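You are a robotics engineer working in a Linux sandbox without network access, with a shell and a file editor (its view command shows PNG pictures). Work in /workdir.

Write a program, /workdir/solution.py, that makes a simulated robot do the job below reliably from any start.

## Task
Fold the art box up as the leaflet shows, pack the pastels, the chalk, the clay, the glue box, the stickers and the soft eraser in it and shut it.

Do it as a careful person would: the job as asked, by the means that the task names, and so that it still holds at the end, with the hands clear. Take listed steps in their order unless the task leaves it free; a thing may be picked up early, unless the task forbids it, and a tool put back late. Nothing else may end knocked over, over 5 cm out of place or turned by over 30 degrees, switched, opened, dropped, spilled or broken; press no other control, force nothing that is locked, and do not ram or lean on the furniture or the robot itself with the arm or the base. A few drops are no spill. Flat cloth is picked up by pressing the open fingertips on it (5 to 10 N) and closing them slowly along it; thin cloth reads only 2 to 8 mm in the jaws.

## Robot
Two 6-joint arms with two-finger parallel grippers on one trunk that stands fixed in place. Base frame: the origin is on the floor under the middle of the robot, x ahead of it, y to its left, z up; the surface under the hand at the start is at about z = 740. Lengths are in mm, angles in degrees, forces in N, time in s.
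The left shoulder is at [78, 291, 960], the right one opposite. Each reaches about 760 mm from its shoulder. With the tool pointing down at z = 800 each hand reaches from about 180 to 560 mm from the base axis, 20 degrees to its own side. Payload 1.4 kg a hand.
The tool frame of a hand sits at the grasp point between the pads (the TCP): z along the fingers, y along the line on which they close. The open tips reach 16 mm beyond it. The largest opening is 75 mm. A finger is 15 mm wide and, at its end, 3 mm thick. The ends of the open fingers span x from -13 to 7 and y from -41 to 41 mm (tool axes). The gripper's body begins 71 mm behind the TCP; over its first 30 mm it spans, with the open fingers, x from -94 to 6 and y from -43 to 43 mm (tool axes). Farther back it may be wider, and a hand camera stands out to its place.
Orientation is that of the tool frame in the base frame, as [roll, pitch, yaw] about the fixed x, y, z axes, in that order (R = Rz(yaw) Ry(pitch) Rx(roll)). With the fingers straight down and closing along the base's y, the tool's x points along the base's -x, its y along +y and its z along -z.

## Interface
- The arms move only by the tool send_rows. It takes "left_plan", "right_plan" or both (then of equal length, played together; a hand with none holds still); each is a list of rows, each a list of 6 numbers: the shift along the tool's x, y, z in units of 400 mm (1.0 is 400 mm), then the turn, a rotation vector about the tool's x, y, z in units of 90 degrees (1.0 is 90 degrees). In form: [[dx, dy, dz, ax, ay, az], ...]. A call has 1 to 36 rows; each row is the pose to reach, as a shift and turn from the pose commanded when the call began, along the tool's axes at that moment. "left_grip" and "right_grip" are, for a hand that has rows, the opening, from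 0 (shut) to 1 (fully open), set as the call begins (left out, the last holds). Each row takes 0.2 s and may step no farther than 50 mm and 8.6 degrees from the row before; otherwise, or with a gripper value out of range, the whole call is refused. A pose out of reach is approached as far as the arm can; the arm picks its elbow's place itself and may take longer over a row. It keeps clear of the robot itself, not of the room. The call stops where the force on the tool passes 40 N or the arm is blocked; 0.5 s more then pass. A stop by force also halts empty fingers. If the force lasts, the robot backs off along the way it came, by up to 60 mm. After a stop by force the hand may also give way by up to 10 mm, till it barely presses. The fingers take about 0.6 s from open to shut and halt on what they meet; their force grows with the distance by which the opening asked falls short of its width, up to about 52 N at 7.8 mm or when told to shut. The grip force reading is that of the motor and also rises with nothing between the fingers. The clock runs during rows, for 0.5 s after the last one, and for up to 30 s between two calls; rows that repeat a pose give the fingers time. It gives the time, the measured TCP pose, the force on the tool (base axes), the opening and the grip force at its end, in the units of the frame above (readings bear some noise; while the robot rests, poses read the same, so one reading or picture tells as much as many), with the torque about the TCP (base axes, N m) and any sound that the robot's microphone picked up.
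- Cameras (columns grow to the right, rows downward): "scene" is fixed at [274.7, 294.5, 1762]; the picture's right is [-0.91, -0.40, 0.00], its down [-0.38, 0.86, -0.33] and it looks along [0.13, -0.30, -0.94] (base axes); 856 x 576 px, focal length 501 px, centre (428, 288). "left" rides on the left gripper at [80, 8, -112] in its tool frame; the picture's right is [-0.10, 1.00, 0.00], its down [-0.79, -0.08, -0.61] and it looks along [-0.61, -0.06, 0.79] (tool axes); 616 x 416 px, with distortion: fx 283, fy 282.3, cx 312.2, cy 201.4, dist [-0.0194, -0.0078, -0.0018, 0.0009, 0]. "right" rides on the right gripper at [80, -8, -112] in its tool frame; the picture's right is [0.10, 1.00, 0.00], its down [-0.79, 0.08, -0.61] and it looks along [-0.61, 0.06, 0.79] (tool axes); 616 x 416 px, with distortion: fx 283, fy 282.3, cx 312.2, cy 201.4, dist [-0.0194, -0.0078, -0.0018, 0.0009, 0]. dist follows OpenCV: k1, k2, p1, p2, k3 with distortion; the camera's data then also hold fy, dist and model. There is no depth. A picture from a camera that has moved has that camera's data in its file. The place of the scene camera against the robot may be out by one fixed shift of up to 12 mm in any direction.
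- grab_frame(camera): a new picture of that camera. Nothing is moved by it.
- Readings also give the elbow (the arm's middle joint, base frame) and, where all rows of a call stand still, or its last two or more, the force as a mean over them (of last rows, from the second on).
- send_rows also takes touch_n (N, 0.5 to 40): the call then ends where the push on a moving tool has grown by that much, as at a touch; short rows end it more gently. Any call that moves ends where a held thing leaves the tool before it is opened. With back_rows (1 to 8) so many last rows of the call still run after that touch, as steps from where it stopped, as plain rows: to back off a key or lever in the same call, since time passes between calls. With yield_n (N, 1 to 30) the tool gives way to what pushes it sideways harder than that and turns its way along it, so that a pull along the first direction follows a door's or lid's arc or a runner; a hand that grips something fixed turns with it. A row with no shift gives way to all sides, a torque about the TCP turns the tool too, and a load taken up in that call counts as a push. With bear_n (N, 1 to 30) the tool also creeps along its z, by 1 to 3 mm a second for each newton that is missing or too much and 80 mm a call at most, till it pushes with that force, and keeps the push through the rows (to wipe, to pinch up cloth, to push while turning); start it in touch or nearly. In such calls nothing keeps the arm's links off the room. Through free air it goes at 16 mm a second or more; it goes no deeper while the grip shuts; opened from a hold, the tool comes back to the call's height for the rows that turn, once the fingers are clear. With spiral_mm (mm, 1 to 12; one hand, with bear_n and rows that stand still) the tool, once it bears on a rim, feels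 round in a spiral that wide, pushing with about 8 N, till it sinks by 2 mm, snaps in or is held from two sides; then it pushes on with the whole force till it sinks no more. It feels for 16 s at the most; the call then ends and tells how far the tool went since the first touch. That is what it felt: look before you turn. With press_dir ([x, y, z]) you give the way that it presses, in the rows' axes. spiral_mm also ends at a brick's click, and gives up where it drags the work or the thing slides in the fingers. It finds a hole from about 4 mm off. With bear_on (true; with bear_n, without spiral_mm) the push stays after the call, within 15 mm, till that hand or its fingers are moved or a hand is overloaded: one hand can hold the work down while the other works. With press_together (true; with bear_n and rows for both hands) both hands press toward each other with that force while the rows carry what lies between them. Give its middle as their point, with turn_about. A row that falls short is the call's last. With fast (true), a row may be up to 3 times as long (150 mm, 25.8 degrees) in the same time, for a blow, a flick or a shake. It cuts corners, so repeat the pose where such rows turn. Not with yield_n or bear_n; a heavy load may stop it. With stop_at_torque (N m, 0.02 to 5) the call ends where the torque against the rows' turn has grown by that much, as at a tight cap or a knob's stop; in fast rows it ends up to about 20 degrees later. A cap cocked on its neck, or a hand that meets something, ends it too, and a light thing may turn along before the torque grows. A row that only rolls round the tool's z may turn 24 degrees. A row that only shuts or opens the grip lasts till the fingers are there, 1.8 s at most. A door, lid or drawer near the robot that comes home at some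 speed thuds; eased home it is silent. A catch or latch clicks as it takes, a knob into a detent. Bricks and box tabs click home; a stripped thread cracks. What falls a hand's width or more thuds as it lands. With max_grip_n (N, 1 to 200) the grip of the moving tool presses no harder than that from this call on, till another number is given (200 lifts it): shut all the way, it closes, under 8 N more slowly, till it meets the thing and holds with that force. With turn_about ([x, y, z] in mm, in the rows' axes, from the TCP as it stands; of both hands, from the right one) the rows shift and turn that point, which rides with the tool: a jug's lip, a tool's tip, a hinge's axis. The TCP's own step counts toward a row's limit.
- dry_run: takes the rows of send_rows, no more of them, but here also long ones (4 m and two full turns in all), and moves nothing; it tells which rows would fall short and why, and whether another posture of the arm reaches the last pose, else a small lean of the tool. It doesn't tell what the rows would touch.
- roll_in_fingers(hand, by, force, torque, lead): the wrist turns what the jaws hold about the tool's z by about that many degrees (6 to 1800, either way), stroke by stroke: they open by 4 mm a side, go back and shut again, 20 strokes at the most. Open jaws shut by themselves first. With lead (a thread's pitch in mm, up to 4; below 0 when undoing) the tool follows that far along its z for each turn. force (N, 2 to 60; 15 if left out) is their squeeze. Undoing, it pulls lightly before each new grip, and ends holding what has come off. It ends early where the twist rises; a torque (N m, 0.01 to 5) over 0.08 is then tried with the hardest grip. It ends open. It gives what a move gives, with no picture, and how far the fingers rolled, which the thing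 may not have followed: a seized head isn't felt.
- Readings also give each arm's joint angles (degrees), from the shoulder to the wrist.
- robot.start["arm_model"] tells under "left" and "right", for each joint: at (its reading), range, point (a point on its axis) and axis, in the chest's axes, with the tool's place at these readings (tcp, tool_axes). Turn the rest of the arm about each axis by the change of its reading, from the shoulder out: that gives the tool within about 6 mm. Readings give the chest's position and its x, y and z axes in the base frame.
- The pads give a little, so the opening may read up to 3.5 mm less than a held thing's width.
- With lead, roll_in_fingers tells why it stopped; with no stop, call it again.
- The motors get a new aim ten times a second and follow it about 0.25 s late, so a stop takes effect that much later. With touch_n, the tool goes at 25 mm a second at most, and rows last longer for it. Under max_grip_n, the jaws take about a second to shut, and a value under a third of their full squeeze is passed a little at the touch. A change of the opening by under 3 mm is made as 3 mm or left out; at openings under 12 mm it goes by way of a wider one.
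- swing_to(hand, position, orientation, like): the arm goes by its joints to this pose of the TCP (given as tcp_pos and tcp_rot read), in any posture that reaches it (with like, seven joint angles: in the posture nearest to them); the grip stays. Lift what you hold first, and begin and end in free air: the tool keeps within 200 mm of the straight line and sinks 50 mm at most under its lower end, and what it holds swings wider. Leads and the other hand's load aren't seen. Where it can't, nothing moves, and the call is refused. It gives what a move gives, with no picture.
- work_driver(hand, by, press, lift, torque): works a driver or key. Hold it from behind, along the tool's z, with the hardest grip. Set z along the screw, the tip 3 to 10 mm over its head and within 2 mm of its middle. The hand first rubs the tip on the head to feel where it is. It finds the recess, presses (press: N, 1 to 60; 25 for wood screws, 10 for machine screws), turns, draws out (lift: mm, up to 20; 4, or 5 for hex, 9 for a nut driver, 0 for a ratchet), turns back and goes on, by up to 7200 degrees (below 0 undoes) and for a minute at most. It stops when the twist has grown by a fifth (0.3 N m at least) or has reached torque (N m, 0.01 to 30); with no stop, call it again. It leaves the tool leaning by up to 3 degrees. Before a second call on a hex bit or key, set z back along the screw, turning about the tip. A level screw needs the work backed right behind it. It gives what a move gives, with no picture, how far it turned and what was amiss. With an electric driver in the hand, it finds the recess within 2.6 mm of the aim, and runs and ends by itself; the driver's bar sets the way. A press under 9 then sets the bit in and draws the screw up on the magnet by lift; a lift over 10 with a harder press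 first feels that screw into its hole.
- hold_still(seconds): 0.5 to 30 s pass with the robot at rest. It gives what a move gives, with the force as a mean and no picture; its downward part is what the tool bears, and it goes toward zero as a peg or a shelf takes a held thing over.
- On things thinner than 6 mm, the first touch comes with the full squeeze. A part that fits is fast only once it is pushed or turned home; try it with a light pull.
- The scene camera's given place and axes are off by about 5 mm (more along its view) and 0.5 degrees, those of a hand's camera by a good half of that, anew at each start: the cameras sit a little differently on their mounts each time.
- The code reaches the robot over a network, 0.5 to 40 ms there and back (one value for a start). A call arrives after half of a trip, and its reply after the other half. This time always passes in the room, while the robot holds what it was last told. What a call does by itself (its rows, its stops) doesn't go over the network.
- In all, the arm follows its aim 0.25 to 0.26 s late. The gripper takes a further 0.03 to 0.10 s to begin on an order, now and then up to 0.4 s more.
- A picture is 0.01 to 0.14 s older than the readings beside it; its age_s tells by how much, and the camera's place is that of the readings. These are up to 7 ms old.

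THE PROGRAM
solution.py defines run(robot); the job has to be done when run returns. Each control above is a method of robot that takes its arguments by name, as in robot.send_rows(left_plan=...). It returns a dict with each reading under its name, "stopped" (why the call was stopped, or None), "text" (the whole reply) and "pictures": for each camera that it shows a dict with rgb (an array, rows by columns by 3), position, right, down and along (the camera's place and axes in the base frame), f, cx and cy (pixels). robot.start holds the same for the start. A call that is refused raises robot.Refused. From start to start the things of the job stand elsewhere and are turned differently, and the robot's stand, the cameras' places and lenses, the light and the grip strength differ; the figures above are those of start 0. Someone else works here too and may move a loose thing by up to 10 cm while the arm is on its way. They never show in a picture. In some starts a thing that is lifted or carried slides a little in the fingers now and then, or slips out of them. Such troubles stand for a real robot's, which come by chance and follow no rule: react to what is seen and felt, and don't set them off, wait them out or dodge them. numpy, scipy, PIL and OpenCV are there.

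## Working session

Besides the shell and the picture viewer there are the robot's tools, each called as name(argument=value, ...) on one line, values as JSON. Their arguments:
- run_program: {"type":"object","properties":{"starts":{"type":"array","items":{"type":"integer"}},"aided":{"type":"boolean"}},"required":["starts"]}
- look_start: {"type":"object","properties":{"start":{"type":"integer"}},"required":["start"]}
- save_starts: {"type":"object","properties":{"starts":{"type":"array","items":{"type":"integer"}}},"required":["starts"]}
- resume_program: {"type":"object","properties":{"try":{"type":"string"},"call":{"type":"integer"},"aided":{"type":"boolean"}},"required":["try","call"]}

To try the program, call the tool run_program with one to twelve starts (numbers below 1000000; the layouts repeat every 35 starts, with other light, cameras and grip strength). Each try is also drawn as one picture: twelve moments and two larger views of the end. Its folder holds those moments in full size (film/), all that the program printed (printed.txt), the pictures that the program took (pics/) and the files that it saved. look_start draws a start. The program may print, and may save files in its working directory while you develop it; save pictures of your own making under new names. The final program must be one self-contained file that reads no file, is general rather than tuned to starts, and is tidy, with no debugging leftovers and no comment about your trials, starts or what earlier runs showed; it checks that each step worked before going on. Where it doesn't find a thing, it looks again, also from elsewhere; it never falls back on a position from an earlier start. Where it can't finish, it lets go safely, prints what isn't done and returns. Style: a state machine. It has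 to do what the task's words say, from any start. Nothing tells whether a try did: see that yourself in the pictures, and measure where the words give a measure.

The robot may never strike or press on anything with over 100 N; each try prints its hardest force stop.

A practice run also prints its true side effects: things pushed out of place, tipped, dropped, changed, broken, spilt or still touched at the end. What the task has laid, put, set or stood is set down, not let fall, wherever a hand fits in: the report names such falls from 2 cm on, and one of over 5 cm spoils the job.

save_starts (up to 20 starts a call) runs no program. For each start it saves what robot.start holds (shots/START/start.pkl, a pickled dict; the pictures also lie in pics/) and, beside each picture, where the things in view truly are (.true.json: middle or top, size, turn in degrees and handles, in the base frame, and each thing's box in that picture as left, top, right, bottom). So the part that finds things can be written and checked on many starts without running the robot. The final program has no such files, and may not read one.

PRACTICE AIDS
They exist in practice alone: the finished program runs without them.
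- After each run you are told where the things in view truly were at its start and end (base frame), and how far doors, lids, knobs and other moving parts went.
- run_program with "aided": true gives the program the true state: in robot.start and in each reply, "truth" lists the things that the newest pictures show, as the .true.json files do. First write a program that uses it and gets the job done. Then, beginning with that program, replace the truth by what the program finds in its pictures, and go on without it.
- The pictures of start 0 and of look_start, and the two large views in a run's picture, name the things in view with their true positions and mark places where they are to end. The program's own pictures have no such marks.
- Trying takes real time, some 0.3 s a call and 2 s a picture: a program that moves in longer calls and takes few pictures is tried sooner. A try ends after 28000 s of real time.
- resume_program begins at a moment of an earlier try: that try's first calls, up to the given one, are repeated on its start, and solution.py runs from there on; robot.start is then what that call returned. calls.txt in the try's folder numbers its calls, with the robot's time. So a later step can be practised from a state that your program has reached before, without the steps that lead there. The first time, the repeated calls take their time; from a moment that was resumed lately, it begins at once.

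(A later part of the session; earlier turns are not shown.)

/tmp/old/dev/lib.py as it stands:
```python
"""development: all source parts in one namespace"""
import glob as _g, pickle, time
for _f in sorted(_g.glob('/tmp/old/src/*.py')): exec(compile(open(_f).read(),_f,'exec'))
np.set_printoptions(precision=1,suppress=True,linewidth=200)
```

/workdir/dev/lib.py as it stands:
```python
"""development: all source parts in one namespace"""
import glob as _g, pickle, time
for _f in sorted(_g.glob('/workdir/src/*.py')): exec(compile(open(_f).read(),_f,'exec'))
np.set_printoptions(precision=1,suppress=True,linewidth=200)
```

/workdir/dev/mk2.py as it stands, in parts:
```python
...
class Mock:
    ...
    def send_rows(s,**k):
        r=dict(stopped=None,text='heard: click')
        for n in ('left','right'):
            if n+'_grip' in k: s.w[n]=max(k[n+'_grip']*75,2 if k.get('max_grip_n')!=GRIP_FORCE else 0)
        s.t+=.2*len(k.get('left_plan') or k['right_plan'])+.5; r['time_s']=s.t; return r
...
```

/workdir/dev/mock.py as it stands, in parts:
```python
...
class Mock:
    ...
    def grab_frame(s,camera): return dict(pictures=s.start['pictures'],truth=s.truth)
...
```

```bash
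cd /workdir; cat src/f_body.py src/b_arm.py
```

```text
# ---------------------------------------------------------------- moving the arms

class Trouble(Exception):
    """A step cannot be done as things stand."""


class NoWay(Trouble):
    """An arm cannot get where it should; it has run into nothing."""


class Step(namedtuple('Step', 'pose force point', defaults=((0, 0, 0), TIP))):
    """A pose of the tool, and the force with which a point of the tool is to push there."""

    def moved(self, T):
        return Step(T @ self.pose, T[:3, :3] @ np.asarray(self.force, float), self.point)


def steps(path, T=np.eye(4)):
    """A pose, a step or a list of them as a list of steps, moved by T."""
    path = path if isinstance(path, list) else [path]
    return [(step if isinstance(step, Step) else Step(step)).moved(T) for step in path]


class Arm:
    """An arm's readings, and its kinematics both as read (plain) and as calibrated (kin)."""
    adrift = True  # whether the commanded pose is known only roughly
    holding = False  # whether the jaws are shut on something
    load = None  # the thing that it carries

    def __init__(self, side, mirror=1):
        self.side, self.mirror = side, mirror
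        self.plain, self.kin = Kinematics(side), Kinematics(side, 0 * ARM_DOUBT)
        self.name = side if mirror == 1 else {'left': 'right', 'right': 'left'}[side]
        self.camera = Camera(self.name, self)
        self.command = self.goal = None

    def read(self, reply):
        self.q = np.array(reply[self.name + '_joint angles'], float)[JOINTS]
        turn = Rotation.from_euler('xyz', reply[self.name + '_tcp_rot'], degrees=True).as_matrix()
        self.reported = self.reflect(pose(reply[self.name + '_tcp_pos'], turn))
        self.force = np.multiply(reply[self.name + '_wrist_force'], [1, self.mirror, 1])
        self.opening = reply[self.name + '_grip_width']
        if self.command is None:
            self.command = self.goal = self.reported

    def reflect(self, T):
        """Turns a pose as the robot has it into the one that the program has, or back."""
        return T * np.outer([1, self.mirror, 1, 1], [1, self.mirror, 1, 1])

    @property
    def pose(self):
        """Where the tool really is."""
        return self.kin.forward(self.q) @ inv(self.plain.forward(self.q)) @ self.reported

    def solve(self, poses):
        return self.kin.inverse(poses)

    def trunk_room(self, q):
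        centres, radii = self.kin.balls(q, self.opening)
        return clear_of_trunk(centres[..., :-1, :], radii[:-1]).min(-1)

    def posture(self, T):
        """The joint angles for a pose that the arm is about to go to."""
        q, slack = self.solve(T)
        if slack < -2 or self.trunk_room(q) < min(self.trunk_room(self.q) - 1, 0):
            raise NoWay(f'a pose is out of reach of the {self.name} arm')
        return q

    def pushing(self, q, force, point=TIP):
        """The joint angles to command: beyond the wanted ones by as much as the soft joints give under a force."""
        T, points, axes = self.kin.chain(q)
        levers = (T[..., :3, :3] @ np.asarray(point, float) + T[..., :3, 3])[..., None, :] - points
        torques = np.cross(axes, levers / 1000) @ np.asarray(force, float)
        return q + np.degrees(torques / STIFFNESS) + torques * FLEX

    def command_for(self, step):
        return self.plain.forward(self.pushing(self.posture(step.pose), step.force, step.point))


class Body:
    """Both arms, and what they have to keep clear of.

    With mirror = -1 the program sees the robot and the room with left and right swapped.
    """

    def __init__(self, robot):
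        self.robot, self.reply = robot, robot.start
        self.reset(1)

    def reset(self, mirror):
        self.left, self.right, self.scene = Arm('left', mirror), Arm('right', mirror), Camera('scene')
        self.mirror, self.box, self.blocks, self.heard = mirror, None, {}, ''
        self.note(self.reply)

    def note(self, reply):
        self.reply = {name: value for name, value in reply.items() if name != 'pictures'}
        for arm in (self.left, self.right):
            arm.read(reply)
        self.heard += ' '.join(line for line in reply.get('text', '').split('\n') if line.startswith('heard'))
        return reply

    def other(self, arm):
        return self.right if arm is self.left else self.left

    def see(self, camera):
        balls = [arm.kin.balls(arm.q, arm.opening) for arm in (self.left, self.right)]
        picture = self.robot.grab_frame(camera=camera.name)['pictures'][camera.name]
        return View(camera, picture if self.mirror == 1 else reflected(picture), [np.concatenate(part) for part in zip(*balls)])

    def anchor(self, arm, command=None):
        """Commands a pose outright, so that rows count from a known one. The pose must be in free air."""
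        command = arm.command if command is None else command
        T = arm.reflect(command)
        turn = Rotation.from_matrix(T[:3, :3]).as_euler('xyz', degrees=True)
        self.note(self.robot.swing_to(hand=arm.name, position=T[:3, 3].tolist(), orientation=turn.tolist()))
        arm.command, arm.adrift = command, False

    def room(self, arm, q, opening, box=None, other=None, touching=(), skip=()):
        """The least room round the arm in each posture.

        The fingers may meet the panels in touching, and with the floor the table; what is in skip does not count.
        """
        centres, radii = arm.kin.balls(q, opening)
        hand = slice(FINGER_BALLS, len(radii) - 12)
        own = np.linalg.norm(centres[..., hand, None, :] - centres[..., None, -3:, :], axis=-1) - radii[hand, None] - radii[-3:] - 5
        centres, radii = centres[..., :-1, :], radii[:-1]
        if arm.load is not None:
            T = arm.kin.forward(q) @ arm.load.pose
            length, width, height = arm.load.size
            spots = np.array([(x * (length - height) / 2, y * (width - height) / 2, 0)
                              for x in (-1, -0.33, 0.33, 1) for y in (-1, 1)])
            held = spots @ np.swapaxes(T[..., :3, :3], -1, -2) + T[..., None, :3, 3]
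            centres, radii = np.concatenate([centres, held], -2), np.r_[radii, np.full(len(spots), height * 0.6)]
        room = clear_of_trunk(centres, radii + 12)
        if 'partner' not in skip:
            partner = self.other(arm)
            others, other_radii = partner.kin.balls(partner.q if other is None else other, partner.opening)
            squares = (centres ** 2).sum(-1)[..., None] + (others ** 2).sum(-1) - 2 * centres @ others.T
            room = np.minimum(room, (np.sqrt(np.maximum(squares, 0)) - 1.25 * other_radii).min(-1) - 1.25 * radii - 4)
        for name, block in self.blocks.items():
            if name not in skip:
                room = np.minimum(room, block.room(centres, radii))
        if (box or self.box) is not None:
            room = np.minimum(room, (box or self.box).room(centres, radii, skip, touching))
        height = (centres[..., 2] - radii - TABLE)[..., FINGER_BALLS * ('floor' in touching):]
        return np.min([room.min(-1), height.min(-1), own.min((-1, -2))], 0)

    def margin(self, arm, poses, opening, box=None, other=None, touching=PANELS, skip=()):
        """For each pose the least of the joints' slack and the room round the arm; below 0 it will not do."""
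        q, margin = arm.solve(np.asarray(poses))
        reached = margin > 0
        if reached.any():
            room = self.room(arm, q[reached], np.broadcast_to(opening, margin.shape)[reached], box, other, touching, skip)
            margin[reached] = np.minimum(margin[reached], room)
        return margin

    def route(self, arm, goal, opening, skip=0):
        """Postures that lead to the goal through free air, and how well they keep clear; skip rules out the first."""
        first, last = arm.plain.inverse(arm.command)[0], arm.posture(goal)
        levers = np.array([8, 8, 6, 4, 3.5, 2.5])  # about how many mm the hand moves for a degree of each joint
        ends = self.room(arm, np.array([first, last]), opening)
        random, count = np.random.default_rng(skip), 160
        spread = np.linspace(0.2, 1, count)[:, None]

        def raised(q, level):
            moves = random.uniform([0, 0, -60], [130, 80, 130], (count, 3)) * spread ** 0.5
            moves[:5] = np.outer(level, [1, 0, 0])
            T = arm.kin.forward(q)
            inward = unit((arm.kin.base - T[:3, 3]) * [1, 1, 0])
            lifted, slack = arm.solve(np.array([up(pose(max(pull, 0) * inward) @ T @ pose([0, 0, -back]), height) for height, back, pull in moves]))
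            return np.where(slack[:, None] > 0, lifted, q)

        starts, stops = raised(first, np.arange(5) * 40), raised(last, np.arange(5) * 40)
        middles = (starts + stops) / 2
        middles[5:] += (spread * random.normal([-4, -5, 0, 0, 0, 0], [18, 14, 18, 20, 20, 20], (count, 6)))[5:]
        routes = np.stack(np.broadcast_arrays(first, starts, np.clip(middles, *(LIMITS + [3, -3]).T), stops, last), 1)
        costs = np.linalg.norm(np.diff(routes, axis=1) * levers, axis=-1).sum(1)
        if arm.load is not None:  # what slips out is to fall a short way, and onto the table
            points = arm.kin.forward(routes)[..., :3, 3]
            costs += 4 * points[..., 2].max(1) + 4 * np.maximum(70 - self.blocks['table'].depth(points), 0).max(1)
        best = None
        for stops in routes[np.argsort(costs)[skip:]]:
            way = np.vstack([np.linspace(a, b, int(np.linalg.norm((a - b) * levers) / 25) + 2)[1:]
                             for a, b in zip(stops, stops[1:]) if np.abs(a - b).max() > 0.01] or [last])
            wanted = np.minimum(ends[0] + 0.1 * np.linalg.norm((way - first) * levers, axis=1),
                                ends[1] + 0.1 * np.linalg.norm((way - last) * levers, axis=1))
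            spare = (self.room(arm, way, opening) - np.minimum(wanted - 3, 20)).min()
            if best is None or spare > best[1]:
                best = way, spare
            if spare >= 0:
                break
        return best

    def travel(self, arm, goal, opening=None):
        """Goes to a pose through free air."""
        for skip in (0, 10, 30):
            way, spare = self.route(arm, goal, max(arm.opening, opening or 0), skip)
            if spare < -22:
                raise NoWay(f'there is no free way for the {arm.name} arm')
            arm.goal, commands = goal, list(arm.plain.forward(way[(len(way) - 1) % 2::2]))
            try:
                self.play({arm: commands}, {} if opening is None else {arm: opening}, 49 if arm.load is None else 26, 8.4)
            except NoWay:
                continue
            if arm.adrift or (gap(arm.command, arm.reported) > [20, 8]).any():
                self.anchor(arm)
            return
        raise NoWay(f'the {arm.name} arm does not get where it should')

    def go(self, paths, openings=(), **options):
        """Moves one arm or both along straight lines through their steps."""
        paths = {arm: steps(path) for arm, path in paths.items()}
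        commands = {arm: [arm.command_for(step) for step in path] for arm, path in paths.items()}
        for arm, path in paths.items():
            arm.goal = path[-1].pose
        self.play(commands, dict(openings), **options)

    def grip(self, arm, opening, wait=3, **options):
        self.play({arm: [arm.command]}, {arm: opening}, wait=wait, **options)

    def play(self, commands, openings, stride=25, turn=8, wait=0, **options):
        """Sends the commanded poses as rows; wait rows more repeat the last."""
        rows = {arm: [arm.command] for arm in commands}
        for k in range(max(map(len, commands.values()))):
            legs = {arm: (rows[arm][-1], path[min(k, len(path) - 1)]) for arm, path in commands.items()}
            count = max(1, math.ceil(max((gap(*leg) / [stride, turn]).max() for leg in legs.values())))
            for arm, leg in legs.items():
                rows[arm] += [blend(*leg, (i + 1) / count) for i in range(count)]
        rows = {arm: path[1:] + path[-1:] * wait for arm, path in rows.items()}
        while any(rows.values()):
            call, done = dict(options), 36
            for arm, path in rows.items():
                shifts = [arm.reflect(inv(arm.command) @ row) for row in path[:done]]
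                call[arm.name + '_plan'] = [np.r_[T[:3, 3] / 400, logr(T[:3, :3]) / (np.pi / 2)].tolist() for T in shifts]
                if arm in openings:
                    call[arm.name + '_grip'] = float(np.clip(openings[arm] / OPEN, 0, 1))
                arm.holding = openings.get(arm, 0) == 0 and (arm.holding or openings.get(arm) == 0) and arm.opening > 0.7
            reply = self.note(self.robot.send_rows(**call))
            stop = reply['stopped'] or ''
            short = re.search(r'out of reach.*\(row (\d+):.*short by ([\d.]+) mm and ([\d.]+)', reply['text'])
            for arm, path in rows.items():
                if stop:
                    arm.command = arm.reported
                elif short:
                    before, row = ([arm.command] + path)[:int(short[1]) + 1][-2:]
                    arm.command = blend(row, before, min((np.float32(short.groups()[1:]) / (gap(before, row) + 1)).max(), 1))
                else:
                    arm.command = path[:done][-1]
                arm.adrift |= bool(stop or short)
            if 'left the tool' in stop and not any(arm.holding and arm.name in stop for arm in rows):
                done = int(re.search(r'row (\d+)', stop + ' row 1')[1])  # the fingers only lost touch with something
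                return self.play({arm: path[min(done, len(path) - 1):] for arm, path in rows.items()}, openings, stride, turn, **options)
            if stop or short:
                raise Trouble(f'an arm was {stop}') if stop else NoWay('a move fell short')
            rows = {arm: path[done:] for arm, path in rows.items()}


# ---------------------------------------------------------------- the arms

JOINTS = [0, 1, 3, 4, 5, 6]  # where the six joints stand among the seven readings
LIMITS = np.array([[-148, 173], [-88, 118], [2, 175], [-88, 88], [2, 178], [-118, 118.0]])
STIFFNESS = np.array([80, 80, 80, 10, 10, 10.0])  # N m per radian
FLEX = np.array([0.06, 0.06, 0.06, 0.6, 0.6, 0.6])  # degrees per N m that the readings do not show
HOME, LEAN = np.array([10, 25, 90, 65, 90, 10.0]), -0.7
SHOULDER, UPPER_ARM, FOREARM, WRIST_LINK, FOREARM_BEND = 20.0, 264.0, 252.2, 74.1, 13.76
WRIST = np.array([-44.1, 0, -166.2])  # the wrist's centre in the tool frame
TIP = np.array([0, 0, 14.0])  # the fingertips in the tool frame
TRUNK = Block(pose([22.5, 0, 857.5]), (265, 910, 65))  # the slab that carries both arms
FINGER_BALLS, CAMERA_BALL = 28, 40
OPEN = 75  # the jaws' widest opening


def tip_at(point, R, offset=TIP):
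    """The tool pose that puts a point of the tool at a point in the room."""
    return pose(np.asarray(point, float) - R @ np.asarray(offset, float), R)


def slack_of(q):
    """The joints' least distance from a limit."""
    return np.minimum(q - LIMITS[:, 0], LIMITS[:, 1] - q).min(-1)


def clear_of_trunk(centres, radii):
    """The room between the trunk and the balls that fill an arm; the robot wants more of it for the camera."""
    return TRUNK.room(centres, radii + 16 * (np.arange(len(radii)) == CAMERA_BALL))


def sag(q):
    """By how much the arm's weight bends each joint beyond its reading."""
    _, q2, q3, q4, q5, _ = np.moveaxis(q, -1, 0)
    wrist = sin(q2 + q3 + q4) * (1.02 + 0.45 * sin(q5))
    elbow = wrist + 4.94 * sin(q2 + q3 - FOREARM_BEND)
    torques = 0 * q2, elbow + 8.41 * sin(q2), elbow, wrist, -0.45 * cos(q2 + q3 + q4) * cos(q5), 0 * q2
    return np.stack(torques, -1) * FLEX


class Kinematics:
    """One arm in closed form. Every method also takes stacks of postures or poses.

    Without errors it is the arm as its readings have it. The errors are six offsets of the joints, how far the tool
    then lies from its reading in the posture HOME, and how the whole arm leans about x and y.
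    """

    def __init__(self, side, errors=None):
        self.side, self.sign, self.errors = side, 1 if side == 'right' else -1, errors
        self.base, self.stand = np.array([60, -300.0 * self.sign, 960]), np.eye(4)
        if errors is not None:
            read, bent = Kinematics(side).forward(HOME)[:3, 3], self.forward(HOME)[:3, 3]
            self.stand = pose(read + errors[6:9], Rx(errors[9]) @ Ry(errors[10] + LEAN)) @ pose(-bent)

    def bend(self, q):
        """What the joints' true angles have over their readings."""
        return 0 if self.errors is None else self.errors[:6] + sag(q) - sag(HOME)

    def chain(self, q):
        """The tool's pose, a point on each joint's axis and the axes."""
        q1, q2, q3, q4, q5, q6 = np.moveaxis((q + self.bend(q))[..., None], -2, 0)
        upward = np.zeros_like(q1) + [0, 0, 1.0]
        out = cos(q1) * [1, 0, 0] + self.sign * sin(q1) * [0, 1, 0]
        across = np.cross(upward, out)

        def way(pitch):
            return out * sin(pitch) + upward * cos(pitch)

        shoulder = self.base + SHOULDER * out
        elbow = shoulder + UPPER_ARM * way(q2)
        forearm = elbow + FOREARM * way(q2 + q3 - FOREARM_BEND)
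        link, swivel = way(q2 + q3 + q4), way(q2 + q3 + q4 + 90)
        wrist = forearm + WRIST_LINK * link
        z = link * sin(q5) + self.sign * across * cos(q5)
        x = swivel * cos(q6) + self.sign * np.cross(z, swivel) * sin(q6)
        T = np.zeros(z.shape[:-1] + (4, 4))
        T[..., :3, :3] = np.stack([x, np.cross(z, x), z], -1)
        T[..., :3, 3] = wrist - T[..., :3, :3] @ WRIST
        T[..., 3, 3] = 1
        points = np.stack([self.base + 0 * out, shoulder, elbow, forearm, wrist, wrist], -2)
        axes = np.stack([self.sign * upward, across, across, across, self.sign * swivel, self.sign * z], -2)
        return self.stand @ T, app(self.stand, points), axes @ self.stand[:3, :3].T

    def forward(self, q):
        return self.chain(q)[0]

    def inverse(self, T):
        """The joint angles for a tool pose and their least distance from a limit; below 0 it is out of reach."""
        T = inv(self.stand) @ T
        wx, wy, wz = np.moveaxis(T[..., :3, :3] @ WRIST + T[..., :3, 3] - self.base, -1, 0)
        q1 = np.arctan2(wy, wx)
        c, s = np.cos(q1), np.sin(q1)
        (x0, x1, x2), (z0, z1, z2) = [(c * T[..., 0, k] + s * T[..., 1, k], c * T[..., 1, k] - s * T[..., 0, k],
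                                       T[..., 2, k]) for k in (0, 2)]
        pitch = np.arctan2(z0, z2) % (2 * np.pi)
        cp, sp = np.cos(pitch), np.sin(pitch)
        reach, height = np.hypot(wx, wy) - SHOULDER - WRIST_LINK * sp, wz - WRIST_LINK * cp
        span = np.hypot(reach, height)
        bend = np.arccos(np.clip((span ** 2 - UPPER_ARM ** 2 - FOREARM ** 2) / (2 * UPPER_ARM * FOREARM), -1, 1))
        q2 = np.arctan2(reach, height) - np.arctan2(FOREARM * np.sin(bend), UPPER_ARM + FOREARM * np.cos(bend))
        q3 = bend + math.radians(FOREARM_BEND)
        q5 = np.arccos(np.clip(self.sign * z1, -1, 1))
        q6 = np.arctan2(self.sign * (x1 * (z2 * cp + z0 * sp) - z1 * (x0 * sp + x2 * cp)), x0 * cp - x2 * sp)
        q = np.degrees(np.stack([self.sign * q1, q2, q3, pitch - q2 - q3, q5, q6], -1))
        q = q - self.bend(q)
        return q, np.minimum(slack_of(q), (UPPER_ARM + FOREARM - 4 - span) / 2)

    def hand(self, opening):
        """Balls (x, y, z, radius) that fill the hand, in the tool frame; the fingers come first."""
        layers = ((10, (-5, 3), 3), (0, (-13, 1), 4.5), (-15, (-24, -12, 0), 6.5),
                  (-32, (-36, -19, -3), 10), (-50, (-50, -29, -8), 14), (-61, (-80,), 11))
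        balls = [(x, side * (opening / 2 + r), z, r) for side in (-1, 1) for z, xs, r in layers for x in xs]
        balls += [(x, y, -84, 20) for x in (-76, -44, -12) for y in (-26, 0, 26)]
        balls += [(-44, 0, z, 36) for z in (-125, -160, -185)]
        balls += [(x, -self.sign * y, z, r) for x, y, z, r in ((80, 8, -112, 19), (45, 5, -118, 9), (15, 2, -124, 9))]
        return np.array(balls, float)

    def balls(self, q, opening):
        """The centres of the balls that fill the hand and the arm, and their radii; the last one is the shoulder."""
        T, points, axes = self.chain(q)
        hand = self.hand(0)
        spread = np.multiply.outer(opening, (np.arange(len(hand)) < FINGER_BALLS)[:, None] * np.sign(hand[:, :3]) * [0, 0.5, 0])
        _, _, elbow, forearm, wrist, _ = np.moveaxis(points, -2, 0)
        shoulder, back = points[..., 1, :], -self.sign * axes[..., 4, :]
        over = unit(np.cross(forearm - elbow, axes[..., 2, :]))
        links = [(forearm + (elbow - forearm) * part + over * rise, r) for part, rise, r in
                 ((0, 0, 42), (0.2, 12, 36), (0.4, 24, 36), (0.6, 36, 38), (0.8, 48, 42), (1, 20, 55))]
        links += [(wrist + back * 55, 38), (forearm + back * 45, 34)]
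        links += [(elbow + (shoulder - elbow) * part, 46) for part in (0.3, 0.55, 0.8)] + [(points[..., 0, :], 62)]
        centres = (hand[:, :3] + spread) @ np.swapaxes(T[..., :3, :3], -1, -2) + T[..., None, :3, 3]
        centres = np.concatenate([centres, np.stack([p for p, _ in links], -2)], -2)
        return centres, np.r_[hand[:, 3], [r for _, r in links]]
```

```bash
cd /workdir; ls runs/120_start3122 runs/120_start3122/pics runs/116_start3122; cat runs/120_start3122/printed.txt | head -50; sed -n 470,500p runs/116_start3122/calls.txt | cut -c1-260; grep -n "def drag_path" -A22 src/h_moves.py; grep -n "def pokes" -B8 -A22 src/h_moves.py; grep -n "def handle_on" -A16 src/*.py
```

```text
runs/116_start3122:
calls.txt
film
film.png
pics
printed.txt
solution.py

runs/120_start3122:
calls.txt
film
film.png
pics
printed.txt
solution.py

runs/120_start3122/pics:
546_scene.json
546_scene.png
547_left.json
547_left.png
553_left.json
553_left.png
time_s: 909.5
left_tcp_pos: [654.9, 73.8, 753.0]
left_tcp_rot: [-132.5, 9.3, -95.7]
left_wrist_force: [3.2, -9.3, -1.0]
left_wrist_torque: [2.82, 0.18, 1.87]
left_grip_width: 0.0
left_grasp_force: 0.0
left_joint angles: [21.7, 64.2, 0.0, 76.8, -6.5, 107.9, 94.3]
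left_elbow: [298.9, 205.2, 1074.9]
right_tcp_pos: [332.3, -302.5, 959.1]
right_tcp_rot: [-178.4, -3.3, -178.4]
right_wrist_force: [0.4, -0.4, 0.9]
right_wrist_torque: [0.05, 0.0, 0.01]
right_grip_width: 75.1
right_grasp_force: 0.1
right_joint angles: [0.7, 12.9, 0.0, 95.7, 74.8, 91.6, -0.9]
right_elbow: [139.1, -299.1, 1217.0]
left joints allow a turn about the tool's z of: [220.0, -20.0]
chest position: [0.0, -0.4, 960.1]
chest axes: [[1.0, 0.0, -0.0001], [0.0, 1.0, 0.0004], [0.0001, -0.0004, 1.0]]
stops so far: 1, the hardest at 40 N
stopped in row 5 (left hand): the force on the tool passed its limit at 40 N (the readings are from after the stop); the commanded pose is now the measured one
start 909.5 stopped in row 5 (left hand): the force on the tool passed its limit at 40 N (the readings are from after the stop); the commanded pose is now the measured one [654.9, 73.8, 753.0] [-132.5, 9.3, -95.7] [3.2, -9.3, -1.0] [2.82, 0.18, 1.87] 0.0 [21.7, 64.2, 0.0, 76.8, -6.5, 107.9, 94.3]
(0, 0, 0) 911.4 stopped in row 4 (left hand): the arm was blocked (hand on something outside); the commanded pose is now the measured one [654.3, 72.5, 753.6] [-131.7, 14.0, -95.7] [9.8, -5.7, -4.2] [1.43, 0.87, 0.71] 0.0 [22.9, 64.3, 0.0, 76.5, -6.7, 111.9, 91.4]
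(0, 0, 10) 913.2 stopped in row 4 (left hand): the arm was blocked (hand on something outside); the commanded pose is now the measured one [654.2, 72.0, 753.5] [-131.4, 15.6, -95.7] [5.5, -5.2, -1.9] [0.99, 0.99, 0.58] 0.0 [23.3, 64.4, 0.0, 76.2, -6.7, 113.3, 90.4]
(0, 0, 15) 915.0 stopped in row 4 (left hand): the arm was blocked (hand on something outside); the commanded pose is now the measured one [654.2, 72.0, 753.5] [-131.4, 16.5, -95.7] [4.0, -2.3, -0.9] [0.54, 1.11, 0.38] 0.0 [23.5, 64.5, 0.0, 76.0, -6.6, 114.1, 89.9]
(-15, 0, 0) 916.8 stopped in row 4 (left hand): the arm was blocked (hand on something outside); the commanded pose is now the measured one [652.7, 70.4, 753.0] [-128.3, 16.0, -95.1] [3.8, -2.3, 0.9] [0.5, 1.22, 0.34] 0.0 [23.7, 64.3, 0.0, 79.5, -13.0, 114.4, 89.5]
(0, 0, 15) 918.2 None [652.7, 70.4, 754.4] [-128.6, 16.1, -95.3] [17.3, -6.6, -8.9] [0.6, 1.09, 0.37] 0.0 [23.7, 64.0, 0.0, 79.3, -12.1, 114.3, 89.5]
470 874.7 s send_rows
471 875.6 s send_rows
472 877.5 s send_rows
473 879.0 s send_rows
474 881.0 s send_rows
475 883.6 s send_rows
476 883.7 s grab_frame
477 883.7 s grab_frame
478 883.9 s grab_frame
479 884.0 s grab_frame
480 884.0 s grab_frame
481 886.9 s send_rows
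482 891.9 s send_rows
483 892.0 s grab_frame
484 892.0 s grab_frame
485 893.6 s send_rows
486 895.8 s send_rows
487 897.3 s send_rows
488 898.3 s send_rows
489 904.6 s send_rows
490 906.3 s send_rows
491 908.0 s send_rows
492 909.5 s send_rows
493 910.8 s send_rows
494 912.6 s send_rows
495 914.1 s send_rows
496 915.1 s swing_to
497 915.9 s send_rows
498 916.9 s send_rows
499 918.2 s send_rows
500 920.4 s send_rows
334:def drag_path(poses, force):
335-    """The fingers come down on something, press on it and draw it along."""
336-    pull = pull_along(poses, force)
337-    return steps([up(poses[0], 40), up(poses[0], 8), Step(poses[0], force * DOWN)] + [Step(T, pull) for T in poses[1:]])
309-               for turn in (0, 15, -15, 30, -30, 45, -45, 60, -60) if abs(pitch) < 45 or abs(spin) == 90]
310-
311-
312-def stretch(arm, points):
313-    """How much nearer to an arm's shoulder or farther from it points lie than is best for it."""
314-    return np.abs(np.linalg.norm((points - arm.kin.base)[..., :2], axis=-1) - 420)
315-
316-
317:def pokes(arm, points, pitch, spin, turn):
318-    """The shut fingers on each of some points, in one stance; they touch with their lower edge."""
319-    headings = [bearing(point - arm.kin.base) + turn for point in points]
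320-    return np.array([tip_at(point + Rz(heading) @ [6 * sin(pitch), 0, 4 * abs(sin(pitch))], hand_down(heading, pitch, 0, spin))
321-                     for point, heading in zip(points, headings)])
322-
323-
324-def handle_on(block, way):
325-    """Where to press on a thing to draw it along a way without tipping it, and by how much that may be missed."""
326-    lead = 0.9 * block.size[2] * unit(way) @ block.pose[:3, :2]  # how far ahead of the fingers it bears on the table
327-    return -lead / 2, (block.size[:2] - np.abs(lead)) / 2
328-
329-
330-def pull_along(poses, force):
331-    return force * (DOWN + 0.4 * unit(app(poses[-1], TIP) - app(poses[0], TIP) + 1e-6))
332-
333-
334-def drag_path(poses, force):
335-    """The fingers come down on something, press on it and draw it along."""
336-    pull = pull_along(poses, force)
337-    return steps([up(poses[0], 40), up(poses[0], 8), Step(poses[0], force * DOWN)] + [Step(T, pull) for T in poses[1:]])
src/h_moves.py:324:def handle_on(block, way):
src/h_moves.py-325-    """Where to press on a thing to draw it along a way without tipping it, and by how much that may be missed."""
src/h_moves.py-326-    lead = 0.9 * block.size[2] * unit(way) @ block.pose[:3, :2]  # how far ahead of the fingers it bears on the table
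src/h_moves.py-327-    return -lead / 2, (block.size[:2] - np.abs(lead)) / 2
src/h_moves.py-328-
src/h_moves.py-329-
src/h_moves.py-330-def pull_along(poses, force):
src/h_moves.py-331-    return force * (DOWN + 0.4 * unit(app(poses[-1], TIP) - app(poses[0], TIP) + 1e-6))
src/h_moves.py-332-
src/h_moves.py-333-
src/h_moves.py-334-def drag_path(poses, force):
src/h_moves.py-335-    """The fingers come down on something, press on it and draw it along."""
src/h_moves.py-336-    pull = pull_along(poses, force)
src/h_moves.py-337-    return steps([up(poses[0], 40), up(poses[0], 8), Step(poses[0], force * DOWN)] + [Step(T, pull) for T in poses[1:]])
```

```bash
cd /workdir; python3 - <<'E'
from PIL import Image
import glob
fs=['runs/120_start3122/pics/546_scene.png','runs/120_start3122/pics/547_left.png']+sorted(glob.glob('runs/116_start3122/pics/48[34]*.png'))
print(fs)
ims=[Image.open(f).convert('RGB') for f in fs]
W=Image.new('RGB',(856+616,576*2))
W.paste(ims[0],(0,0));W.paste(ims[1],(856,0))
for im in ims[2:]:
    W.paste(im,(0,576) if im.width==856 else (856,576))
W.save('/tmp/m.png')
E
cat runs/120_start3122/printed.txt | tail -22 | cut -c1-330; cat runs/116_start3122/printed.txt | head -20
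```

```text
['runs/120_start3122/pics/546_scene.png', 'runs/120_start3122/pics/547_left.png', 'runs/116_start3122/pics/484_right.png']
left_grasp_force: 0.0
left_joint angles: [21.7, 64.2, 0.0, 76.8, -6.5, 107.9, 94.3]
left_elbow: [298.9, 205.2, 1074.9]
right_tcp_pos: [332.3, -302.5, 959.1]
right_tcp_rot: [-178.4, -3.3, -178.4]
right_wrist_force: [0.4, -0.4, 0.9]
right_wrist_torque: [0.05, 0.0, 0.01]
right_grip_width: 75.1
right_grasp_force: 0.1
right_joint angles: [0.7, 12.9, 0.0, 95.7, 74.8, 91.6, -0.9]
right_elbow: [139.1, -299.1, 1217.0]
left joints allow a turn about the tool's z of: [220.0, -20.0]
chest position: [0.0, -0.4, 960.1]
chest axes: [[1.0, 0.0, -0.0001], [0.0, 1.0, 0.0004], [0.0001, -0.0004, 1.0]]
stops so far: 1, the hardest at 40 N
stopped in row 5 (left hand): the force on the tool passed its limit at 40 N (the readings are from after the stop); the commanded pose is now the measured one
start 909.5 stopped in row 5 (left hand): the force on the tool passed its limit at 40 N (the readings are from after the stop); the commanded pose is now the measured one [654.9, 73.8, 753.0] [-132.5, 9.3, -95.7] [3.2, -9.3, -1.0] [2.82, 0.18, 1.87] 0.0 [21.7, 64.2, 0.0, 76.8, -6.5, 107.9, 94.3]
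(0, 0, 0) 911.4 stopped in row 4 (left hand): the arm was blocked (hand on something outside); the commanded pose is now the measured one [654.3, 72.5, 753.6] [-131.7, 14.0, -95.7] [9.8, -5.7, -4.2] [1.43, 0.87, 0.71] 0.0 [22.9, 64.3, 0.0, 76.5, -6.7, 111.9, 91.4]
(0, 0, 10) 913.2 stopped in row 4 (left hand): the arm was blocked (hand on something outside); the commanded pose is now the measured one [654.2, 72.0, 753.5] [-131.4, 15.6, -95.7] [5.5, -5.2, -1.9] [0.99, 0.99, 0.58] 0.0 [23.3, 64.4, 0.0, 76.2, -6.7, 113.3, 90.4]
(0, 0, 15) 915.0 stopped in row 4 (left hand): the arm was blocked (hand on something outside); the commanded pose is now the measured one [654.2, 72.0, 753.5] [-131.4, 16.5, -95.7] [4.0, -2.3, -0.9] [0.54, 1.11, 0.38] 0.0 [23.5, 64.5, 0.0, 76.0, -6.6, 114.1, 89.9]
(-15, 0, 0) 916.8 stopped in row 4 (left hand): the arm was blocked (hand on something outside); the commanded pose is now the measured one [652.7, 70.4, 753.0] [-128.3, 16.0, -95.1] [3.8, -2.3, 0.9] [0.5, 1.22, 0.34] 0.0 [23.7, 64.3, 0.0, 79.5, -13.0, 114.4, 89.5]
(0, 0, 15) 918.2 None [652.7, 70.4, 754.4] [-128.6, 16.1, -95.3] [17.3, -6.6, -8.9] [0.6, 1.09, 0.37] 0.0 [23.7, 64.0, 0.0, 79.3, -12.1, 114.3, 89.5]
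pack: an arm was stopped in row 5 (left hand): the force on the tool passed its limit at 40 N (the readings are from after the stop); the commanded pose is now the measured one
recover: an arm was stopped in row 3 (left hand): the force on the tool passed its limit at 56 N (the readings are from after the stop); the commanded pose is now the measured one
recover: an arm was stopped in row 4 (left hand): the force on the tool passed its limit at 47 N (the readings are from after the stop); the commanded pose is now the measured one
recover: an arm was stopped in row 3 (left hand): the force on the tool passed its limit at 49 N (the readings are from after the stop); the commanded pose is now the measured one
recover: an arm was stopped in row 3 (left hand): the force on the tool passed its limit at 56 N (the readings are from after the stop); the commanded pose is now the measured one
recover: an arm was stopped in row 3 (left hand): the force on the tool passed its limit at 48 N (the readings are from after the stop); the commanded pose is now the measured one
recover: an arm was stopped in row 3 (left hand): the force on the tool passed its limit at 51 N (the readings are from after the stop); the commanded pose is now the measured one
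recover: an arm was stopped in row 3 (left hand): the force on the tool passed its limit at 49 N (the readings are from after the stop); the commanded pose is now the measured one
recover: an arm was stopped in row 3 (left hand): the force on the tool passed its limit at 49 N (the readings are from after the stop); the commanded pose is now the measured one
recover: an arm was stopped in row 4 (left hand): the force on the tool passed its limit at 51 N (the readings are from after the stop); the commanded pose is now the measured one
recover: an arm was stopped in row 3 (left hand): the force on the tool passed its limit at 48 N (the readings are from after the stop); the commanded pose is now the measured one
recover: an arm was stopped in row 3 (left hand): the force on the tool passed its limit at 48 N (the readings are from after the stop); the commanded pose is now the measured one
recover: an arm was stopped in row 3 (left hand): the force on the tool passed its limit at 48 N (the readings are from after the stop); the commanded pose is now the measured one
recover: an arm was stopped in row 3 (left hand): the force on the tool passed its limit at 49 N (the readings are from after the stop); the commanded pose is now the measured one
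recover: an arm was stopped in row 3 (left hand): the force on the tool passed its limit at 56 N (the readings are from after the stop); the commanded pose is now the measured one
recover: an arm was stopped in row 4 (left hand): the force on the tool passed its limit at 53 N (the readings are from after the stop); the commanded pose is now the measured one
recover: an arm was stopped in row 3 (left hand): the force on the tool passed its limit at 54 N (the readings are from after the stop); the commanded pose is now the measured one
recover: an arm was stopped in row 4 (left hand): the force on the tool passed its limit at 50 N (the readings are from after the stop); the commanded pose is now the measured one
recover: an arm was stopped in row 3 (left hand): the force on the tool passed its limit at 52 N (the readings are from after the stop); the commanded pose is now the measured one
recover: an arm was stopped in row 4 (left hand): the force on the tool passed its limit at 46 N (the readings are from after the stop); the commanded pose is now the measured one
```

View /tmp/m.png

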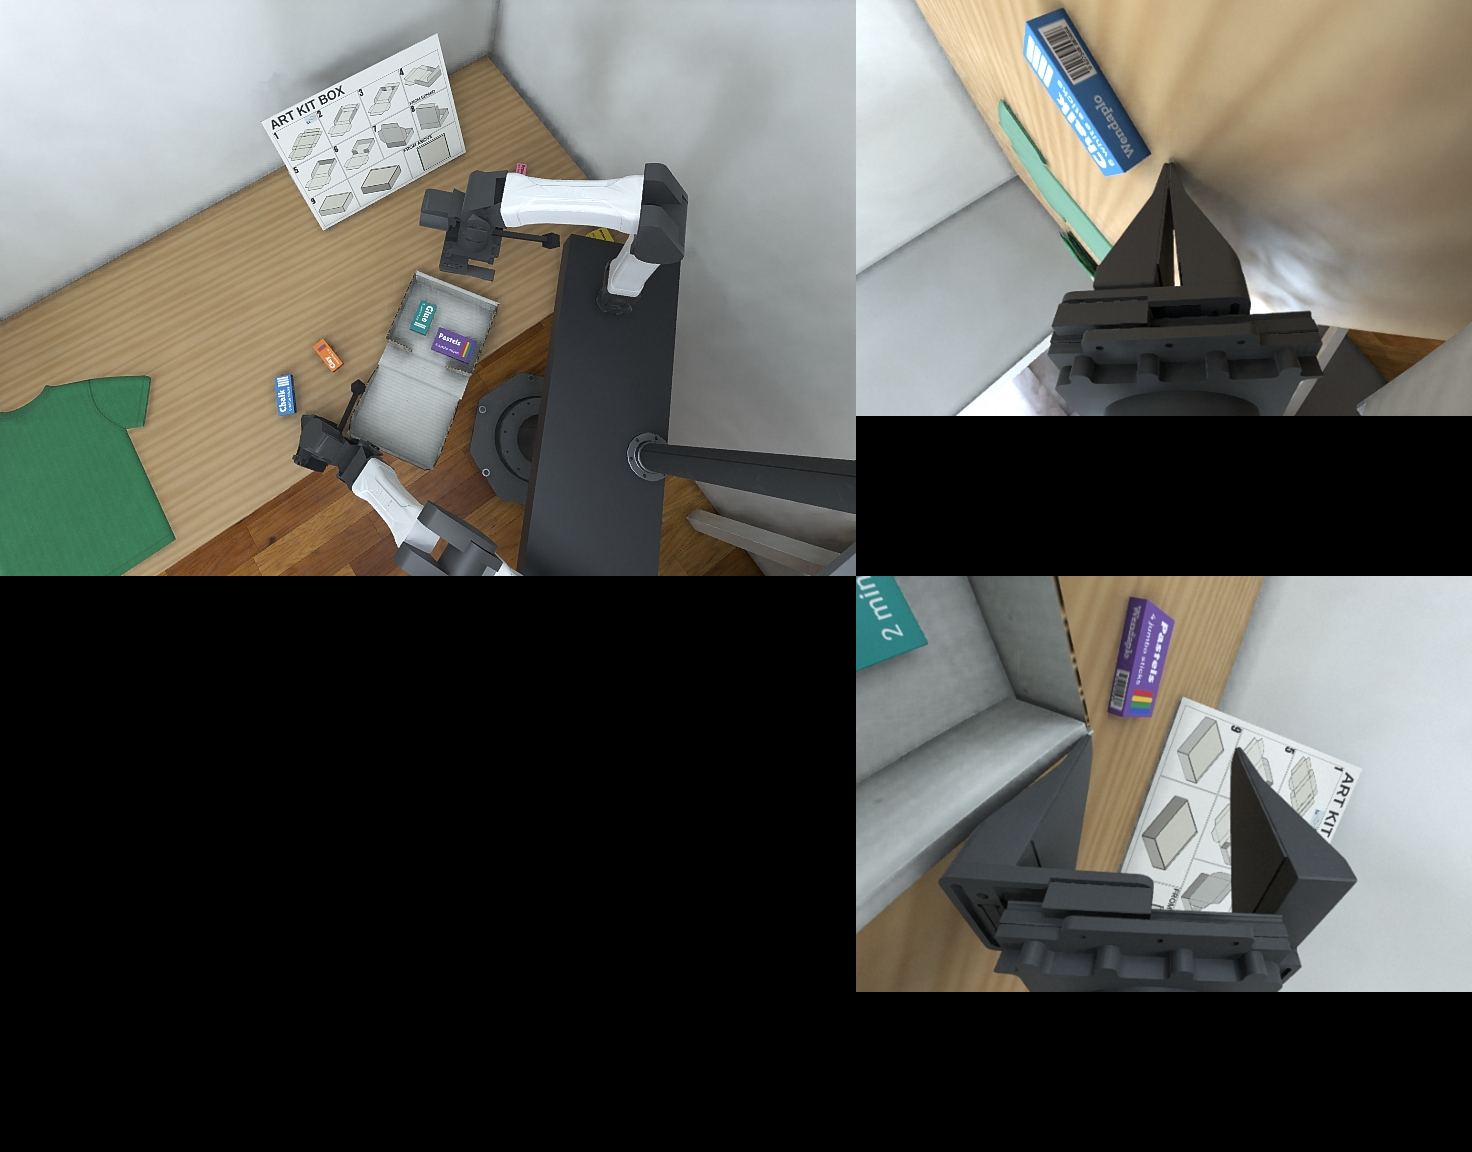

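```bash
cd /workdir; ls runs/116_start3122/film runs/120_start3122/film; cat runs/120_start3122/solution.py | tail -40; sed -n 500,520p runs/116_start3122/calls.txt
```

```text
runs/116_start3122/film:
00_0s.png
01_89s.png
02_160s.png
03_312s.png
04_465s.png
05_575s.png
06_702s.png
07_772s.png
08_807s.png
09_859s.png
10_892s.png
11_1053s.png

runs/120_start3122/film:
00_894s.png
01_894s.png
02_894s.png
03_909s.png
04_909s.png
05_909s.png
06_909s.png
07_909s.png
08_909s.png
09_918s.png
10_918s.png
11_918s.png
import sys; sys.path.insert(0,'/workdir/dev')
from harness2 import *
def show(r,tag):
    print(tag,r['time_s'],r['stopped'],*[r[k] for k in r if k.startswith('left_') and k[5:] in('tcp_pos','tcp_rot','wrist_force','grip_width','joint angles','wrist_torque')])
def run(robot):
    r=robot.start; print(r['text']); show(r,'start')
    for c in ('scene','left'): g=robot.grab_frame(camera=c)
    for d in ((0,0,0),(0,0,10),(0,0,15),(-15,0,0),(0,0,15)):
        R=Rotation.from_euler('xyz',r['left_tcp_rot'],degrees=True).as_matrix(); v=R.T@d/400
        r=robot.send_rows(left_plan=[[*(v*k/3),0,0,0] for k in (1,2,3,3)]); show(r,str(d))
    robot.grab_frame(camera='left')
500 920.4 s send_rows
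501 922.1 s send_rows
502 923.1 s swing_to
503 923.9 s send_rows
504 925.1 s send_rows
505 926.4 s send_rows
506 928.1 s send_rows
507 929.6 s send_rows
508 930.6 s swing_to
509 931.3 s send_rows
510 932.3 s send_rows
511 933.6 s send_rows
512 935.0 s send_rows
513 936.3 s send_rows
514 937.2 s swing_to
515 938.0 s send_rows
516 939.0 s send_rows
517 940.3 s send_rows
518 941.6 s send_rows
519 942.9 s send_rows
520 943.8 s swing_to
```

View /workdir/runs/120_start3122/film.png

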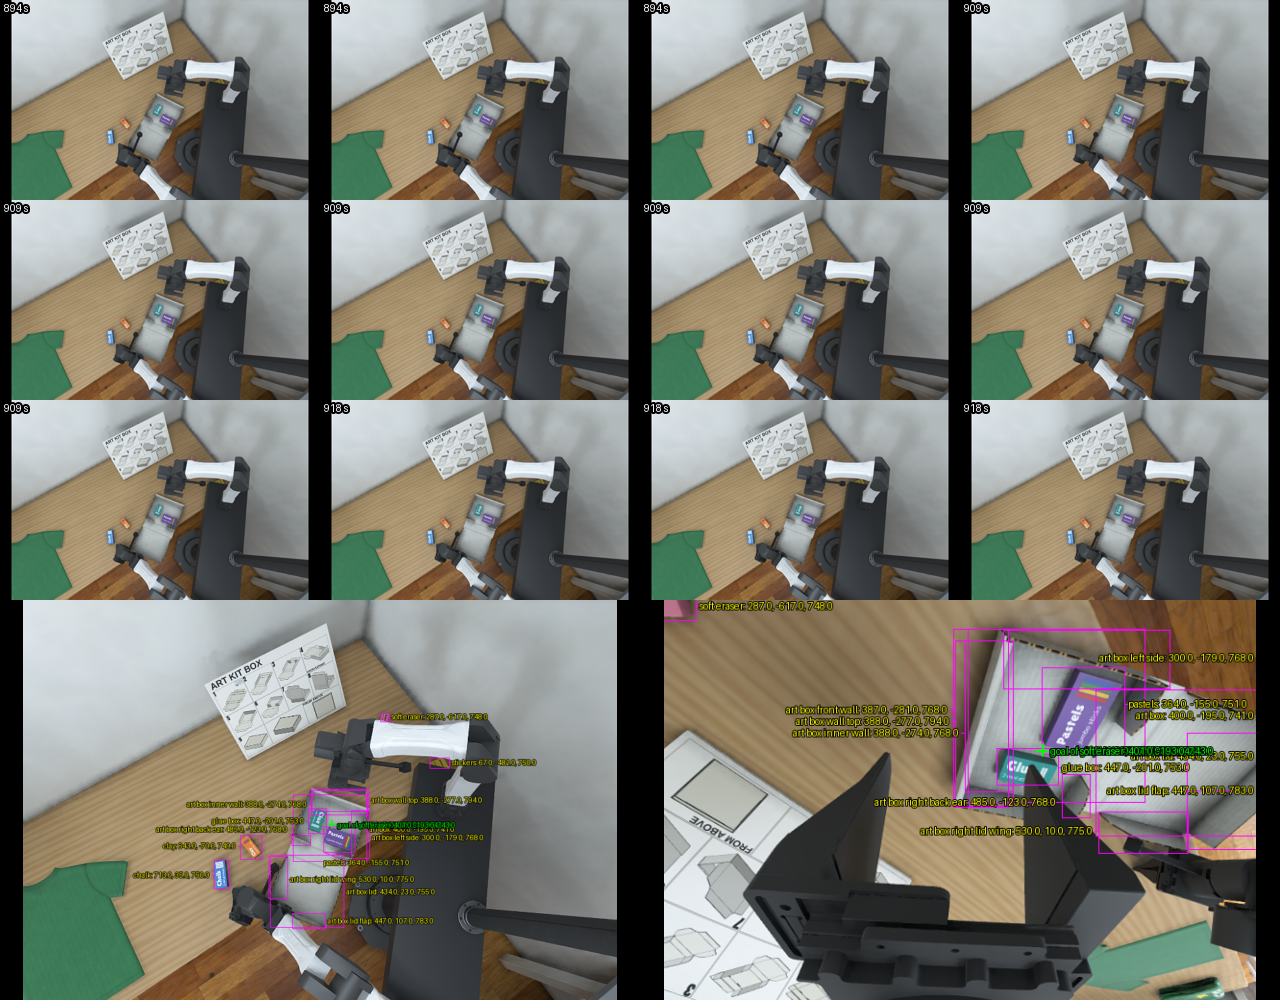

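```bash
cd /workdir; cat > solution.py <<'E'
import sys; sys.path.insert(0,'/workdir/dev')
from harness2 import *
def show(r,tag):
    print(tag,r['time_s'],r['stopped'],*[r[k] for k in r if k.startswith('left_') and k[5:] in('tcp_pos','tcp_rot','wrist_force','grip_width','joint angles','wrist_torque')])
def run(robot):
    r=robot.start; show(r,'start')
    for d,kw in (((0,0,45),dict(yield_n=3)),((40,-22,20),{}),((0,0,45),{}),((0,0,45),{}),((-35,0,30),{}),((0,40,20),{}),((0,0,45),{})):
        R=Rotation.from_euler('xyz',r['left_tcp_rot'],degrees=True).as_matrix(); v=R.T@d/400
        r=robot.send_rows(left_plan=[[*(v*k/2),0,0,0] for k in (1,2,2)],**kw); show(r,str(d))
        robot.grab_frame(camera='left')
        if r['left_tcp_pos'][2]>800: break
E
```

```text
(no output)
```

resume_program(try="116_start3122", call=492)

```text
start 3122: the program ran to its end; ended at 913 s after 6 calls; force stops 2, the hardest at 54 N; side effects: none; picture: runs/121_start3122/film.png
truly, at the start (base frame, mm): art box middle [358.0, -341.0, 741.0], turned -66.0 degrees; pastels middle [771.0, -144.0, 748.0], turned -113.0 degrees; art box inside top [360.0, -340.0, 743.0], turned -66.0 degrees; chalk middle [713.0, 35.0, 750.0], turned -68.0 degrees; clay middle [643.0, -70.0, 749.0], turned -38.0 degrees; glue box middle [379.0, -687.0, 750.0], turned -41.0 degrees; stickers middle [67.0, -482.0, 750.0], turned 125.0 degrees; soft eraser middle [321.0, -582.0, 748.0], turned 133.0 degrees; art box front wall middle [255.0, -387.0, 741.0], turned to -0.0 degrees (shut 90.0, open 0.0); art box wall top middle [227.0, -399.0, 741.0], turned to -0.0 degrees (shut 90.0, open 0.0); art box inner wall middle [200.0, -410.0, 741.0], turned to -0.0 degrees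 (shut 90.0, open 0.0); art box right front ear middle [307.0, -503.0, 741.0], turned to -0.0 degrees (shut 90.0, open 0.0); art box left front ear middle [204.0, -269.0, 741.0], turned to -0.0 degrees (shut 90.0, open 0.0); art box right side middle [410.0, -458.0, 741.0], turned to 0.0 degrees (shut 90.0, open 0.0); art box left side middle [306.0, -224.0, 741.0], turned to 0.0 degrees (shut 90.0, open 0.0); art box back wall middle [462.0, -295.0, 741.0], turned to -0.0 degrees (shut 90.0, open 0.0)
truly, at the end (base frame, mm): art box middle [402.0, -193.0, 741.0], turned -10.0 degrees; pastels middle [366.0, -153.0, 751.0], turned 171.0 degrees; art box inside top [402.0, -191.0, 743.0], turned -10.0 degrees; chalk middle [721.0, 32.0, 750.0], turned -72.0 degrees; clay middle [643.0, -70.0, 749.0], turned -38.0 degrees; glue box middle [449.0, -200.0, 753.0], turned 81.0 degrees; stickers middle [67.0, -482.0, 750.0], turned 125.0 degrees; soft eraser middle [287.0, -617.0, 748.0], turned 90.0 degrees; art box right lid wing middle [536.0, 4.0, 790.0], turned to 88.9 degrees (shut 90.0, open 0.0); art box wall top middle [387.0, -275.0, 794.0], turned to 91.2 degrees (shut 90.0, open 0.0); art box front wall middle [387.0, -279.0, 768.0], turned to 89.5 degrees (shut 90.0, open 0.0); art box inner wall middle [388.0, -272.0, 768.0], turned to 88.0 degrees (shut 90.0, open 0.0); art box left side middle [302.0, -175.0, 768.0], turned to 89.7 degrees (shut 90.0, open 0.0); art box lid flap middle [454.0, 101.0, 807.0], turned to 76.6 degrees (shut 90.0, open 0.0); art box lid middle [440.0, 22.0, 769.0], turned to -2.1 degrees (shut 90.0, open 0.0); art box right side middle [502.0, -211.0, 768.0], turned to 89.6 degrees (shut 90.0, open 0.0)
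truly, parts that move: art box front wall turns from 90 (shut) to 0 (open) degrees: -0 at the start, -0 to 89.5 on the way, 89.5 at the end; art box wall top turns from 90 (shut) to 0 (open) degrees: -0 at the start, -0 to 91.2 on the way, 91.2 at the end; art box inner wall turns from 90 (shut) to 0 (open) degrees: -0 at the start, -0 to 88 on the way, 88 at the end; art box right front ear turns from 90 (shut) to 0 (open) degrees: -0 at the start, -0 to -0 on the way, -0 at the end; art box left front ear turns from 90 (shut) to 0 (open) degrees: -0 at the start, -0 to -0 on the way, -0 at the end; art box right side turns from 90 (shut) to 0 (open) degrees: 0 at the start, 0 to 89.6 on the way, 89.6 at the end; art box left side turns from 90 (shut) to 0 (open) degrees: 0 at the start, 0 to 89.7 on the way, 89.7 at the end; art box back wall turns from 90 (shut) to 0 (open) degrees: -0 at the start, -0 to -0 on the way, -0 at the end
start 909.5 stopped in row 5 (left hand): the force on the tool passed its limit at 40 N (the readings are from after the stop); the commanded pose is now the measured one [654.9, 73.8, 753.0] [-132.5, 9.3, -95.7] [3.2, -9.3, -1.0] [2.82, 0.18, 1.87] 0.0 [21.7, 64.2, 0.0, 76.8, -6.5, 107.9, 94.3]
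(0, 0, 45) 910.5 stopped in row 3 (left hand): the force on the tool passed its limit at 54 N (the readings are from after the stop); the commanded pose is now the measured one [654.8, 72.3, 753.7] [-133.1, 13.8, -95.8] [4.7, -5.9, -2.4] [1.22, 0.52, 0.73] 0.0 [22.8, 64.5, 0.0, 74.6, -3.6, 111.7, 92.1]
(40, -22, 20) 911.7 None [696.3, 50.4, 780.2] [-133.5, 11.9, -95.7] [-2.2, 0.7, 1.5] [-0.02, -0.04, 0.0] 0.0 [22.9, 73.0, 0.0, 49.9, 13.0, 110.5, 93.6]
(0, 0, 45) 912.9 None [693.7, 51.8, 813.7] [-134.4, 11.9, -96.1] [-0.4, 0.0, -0.7] [0.0, -0.07, 0.04] 0.0 [22.7, 69.0, 0.0, 49.5, 18.3, 110.0, 93.6]
```

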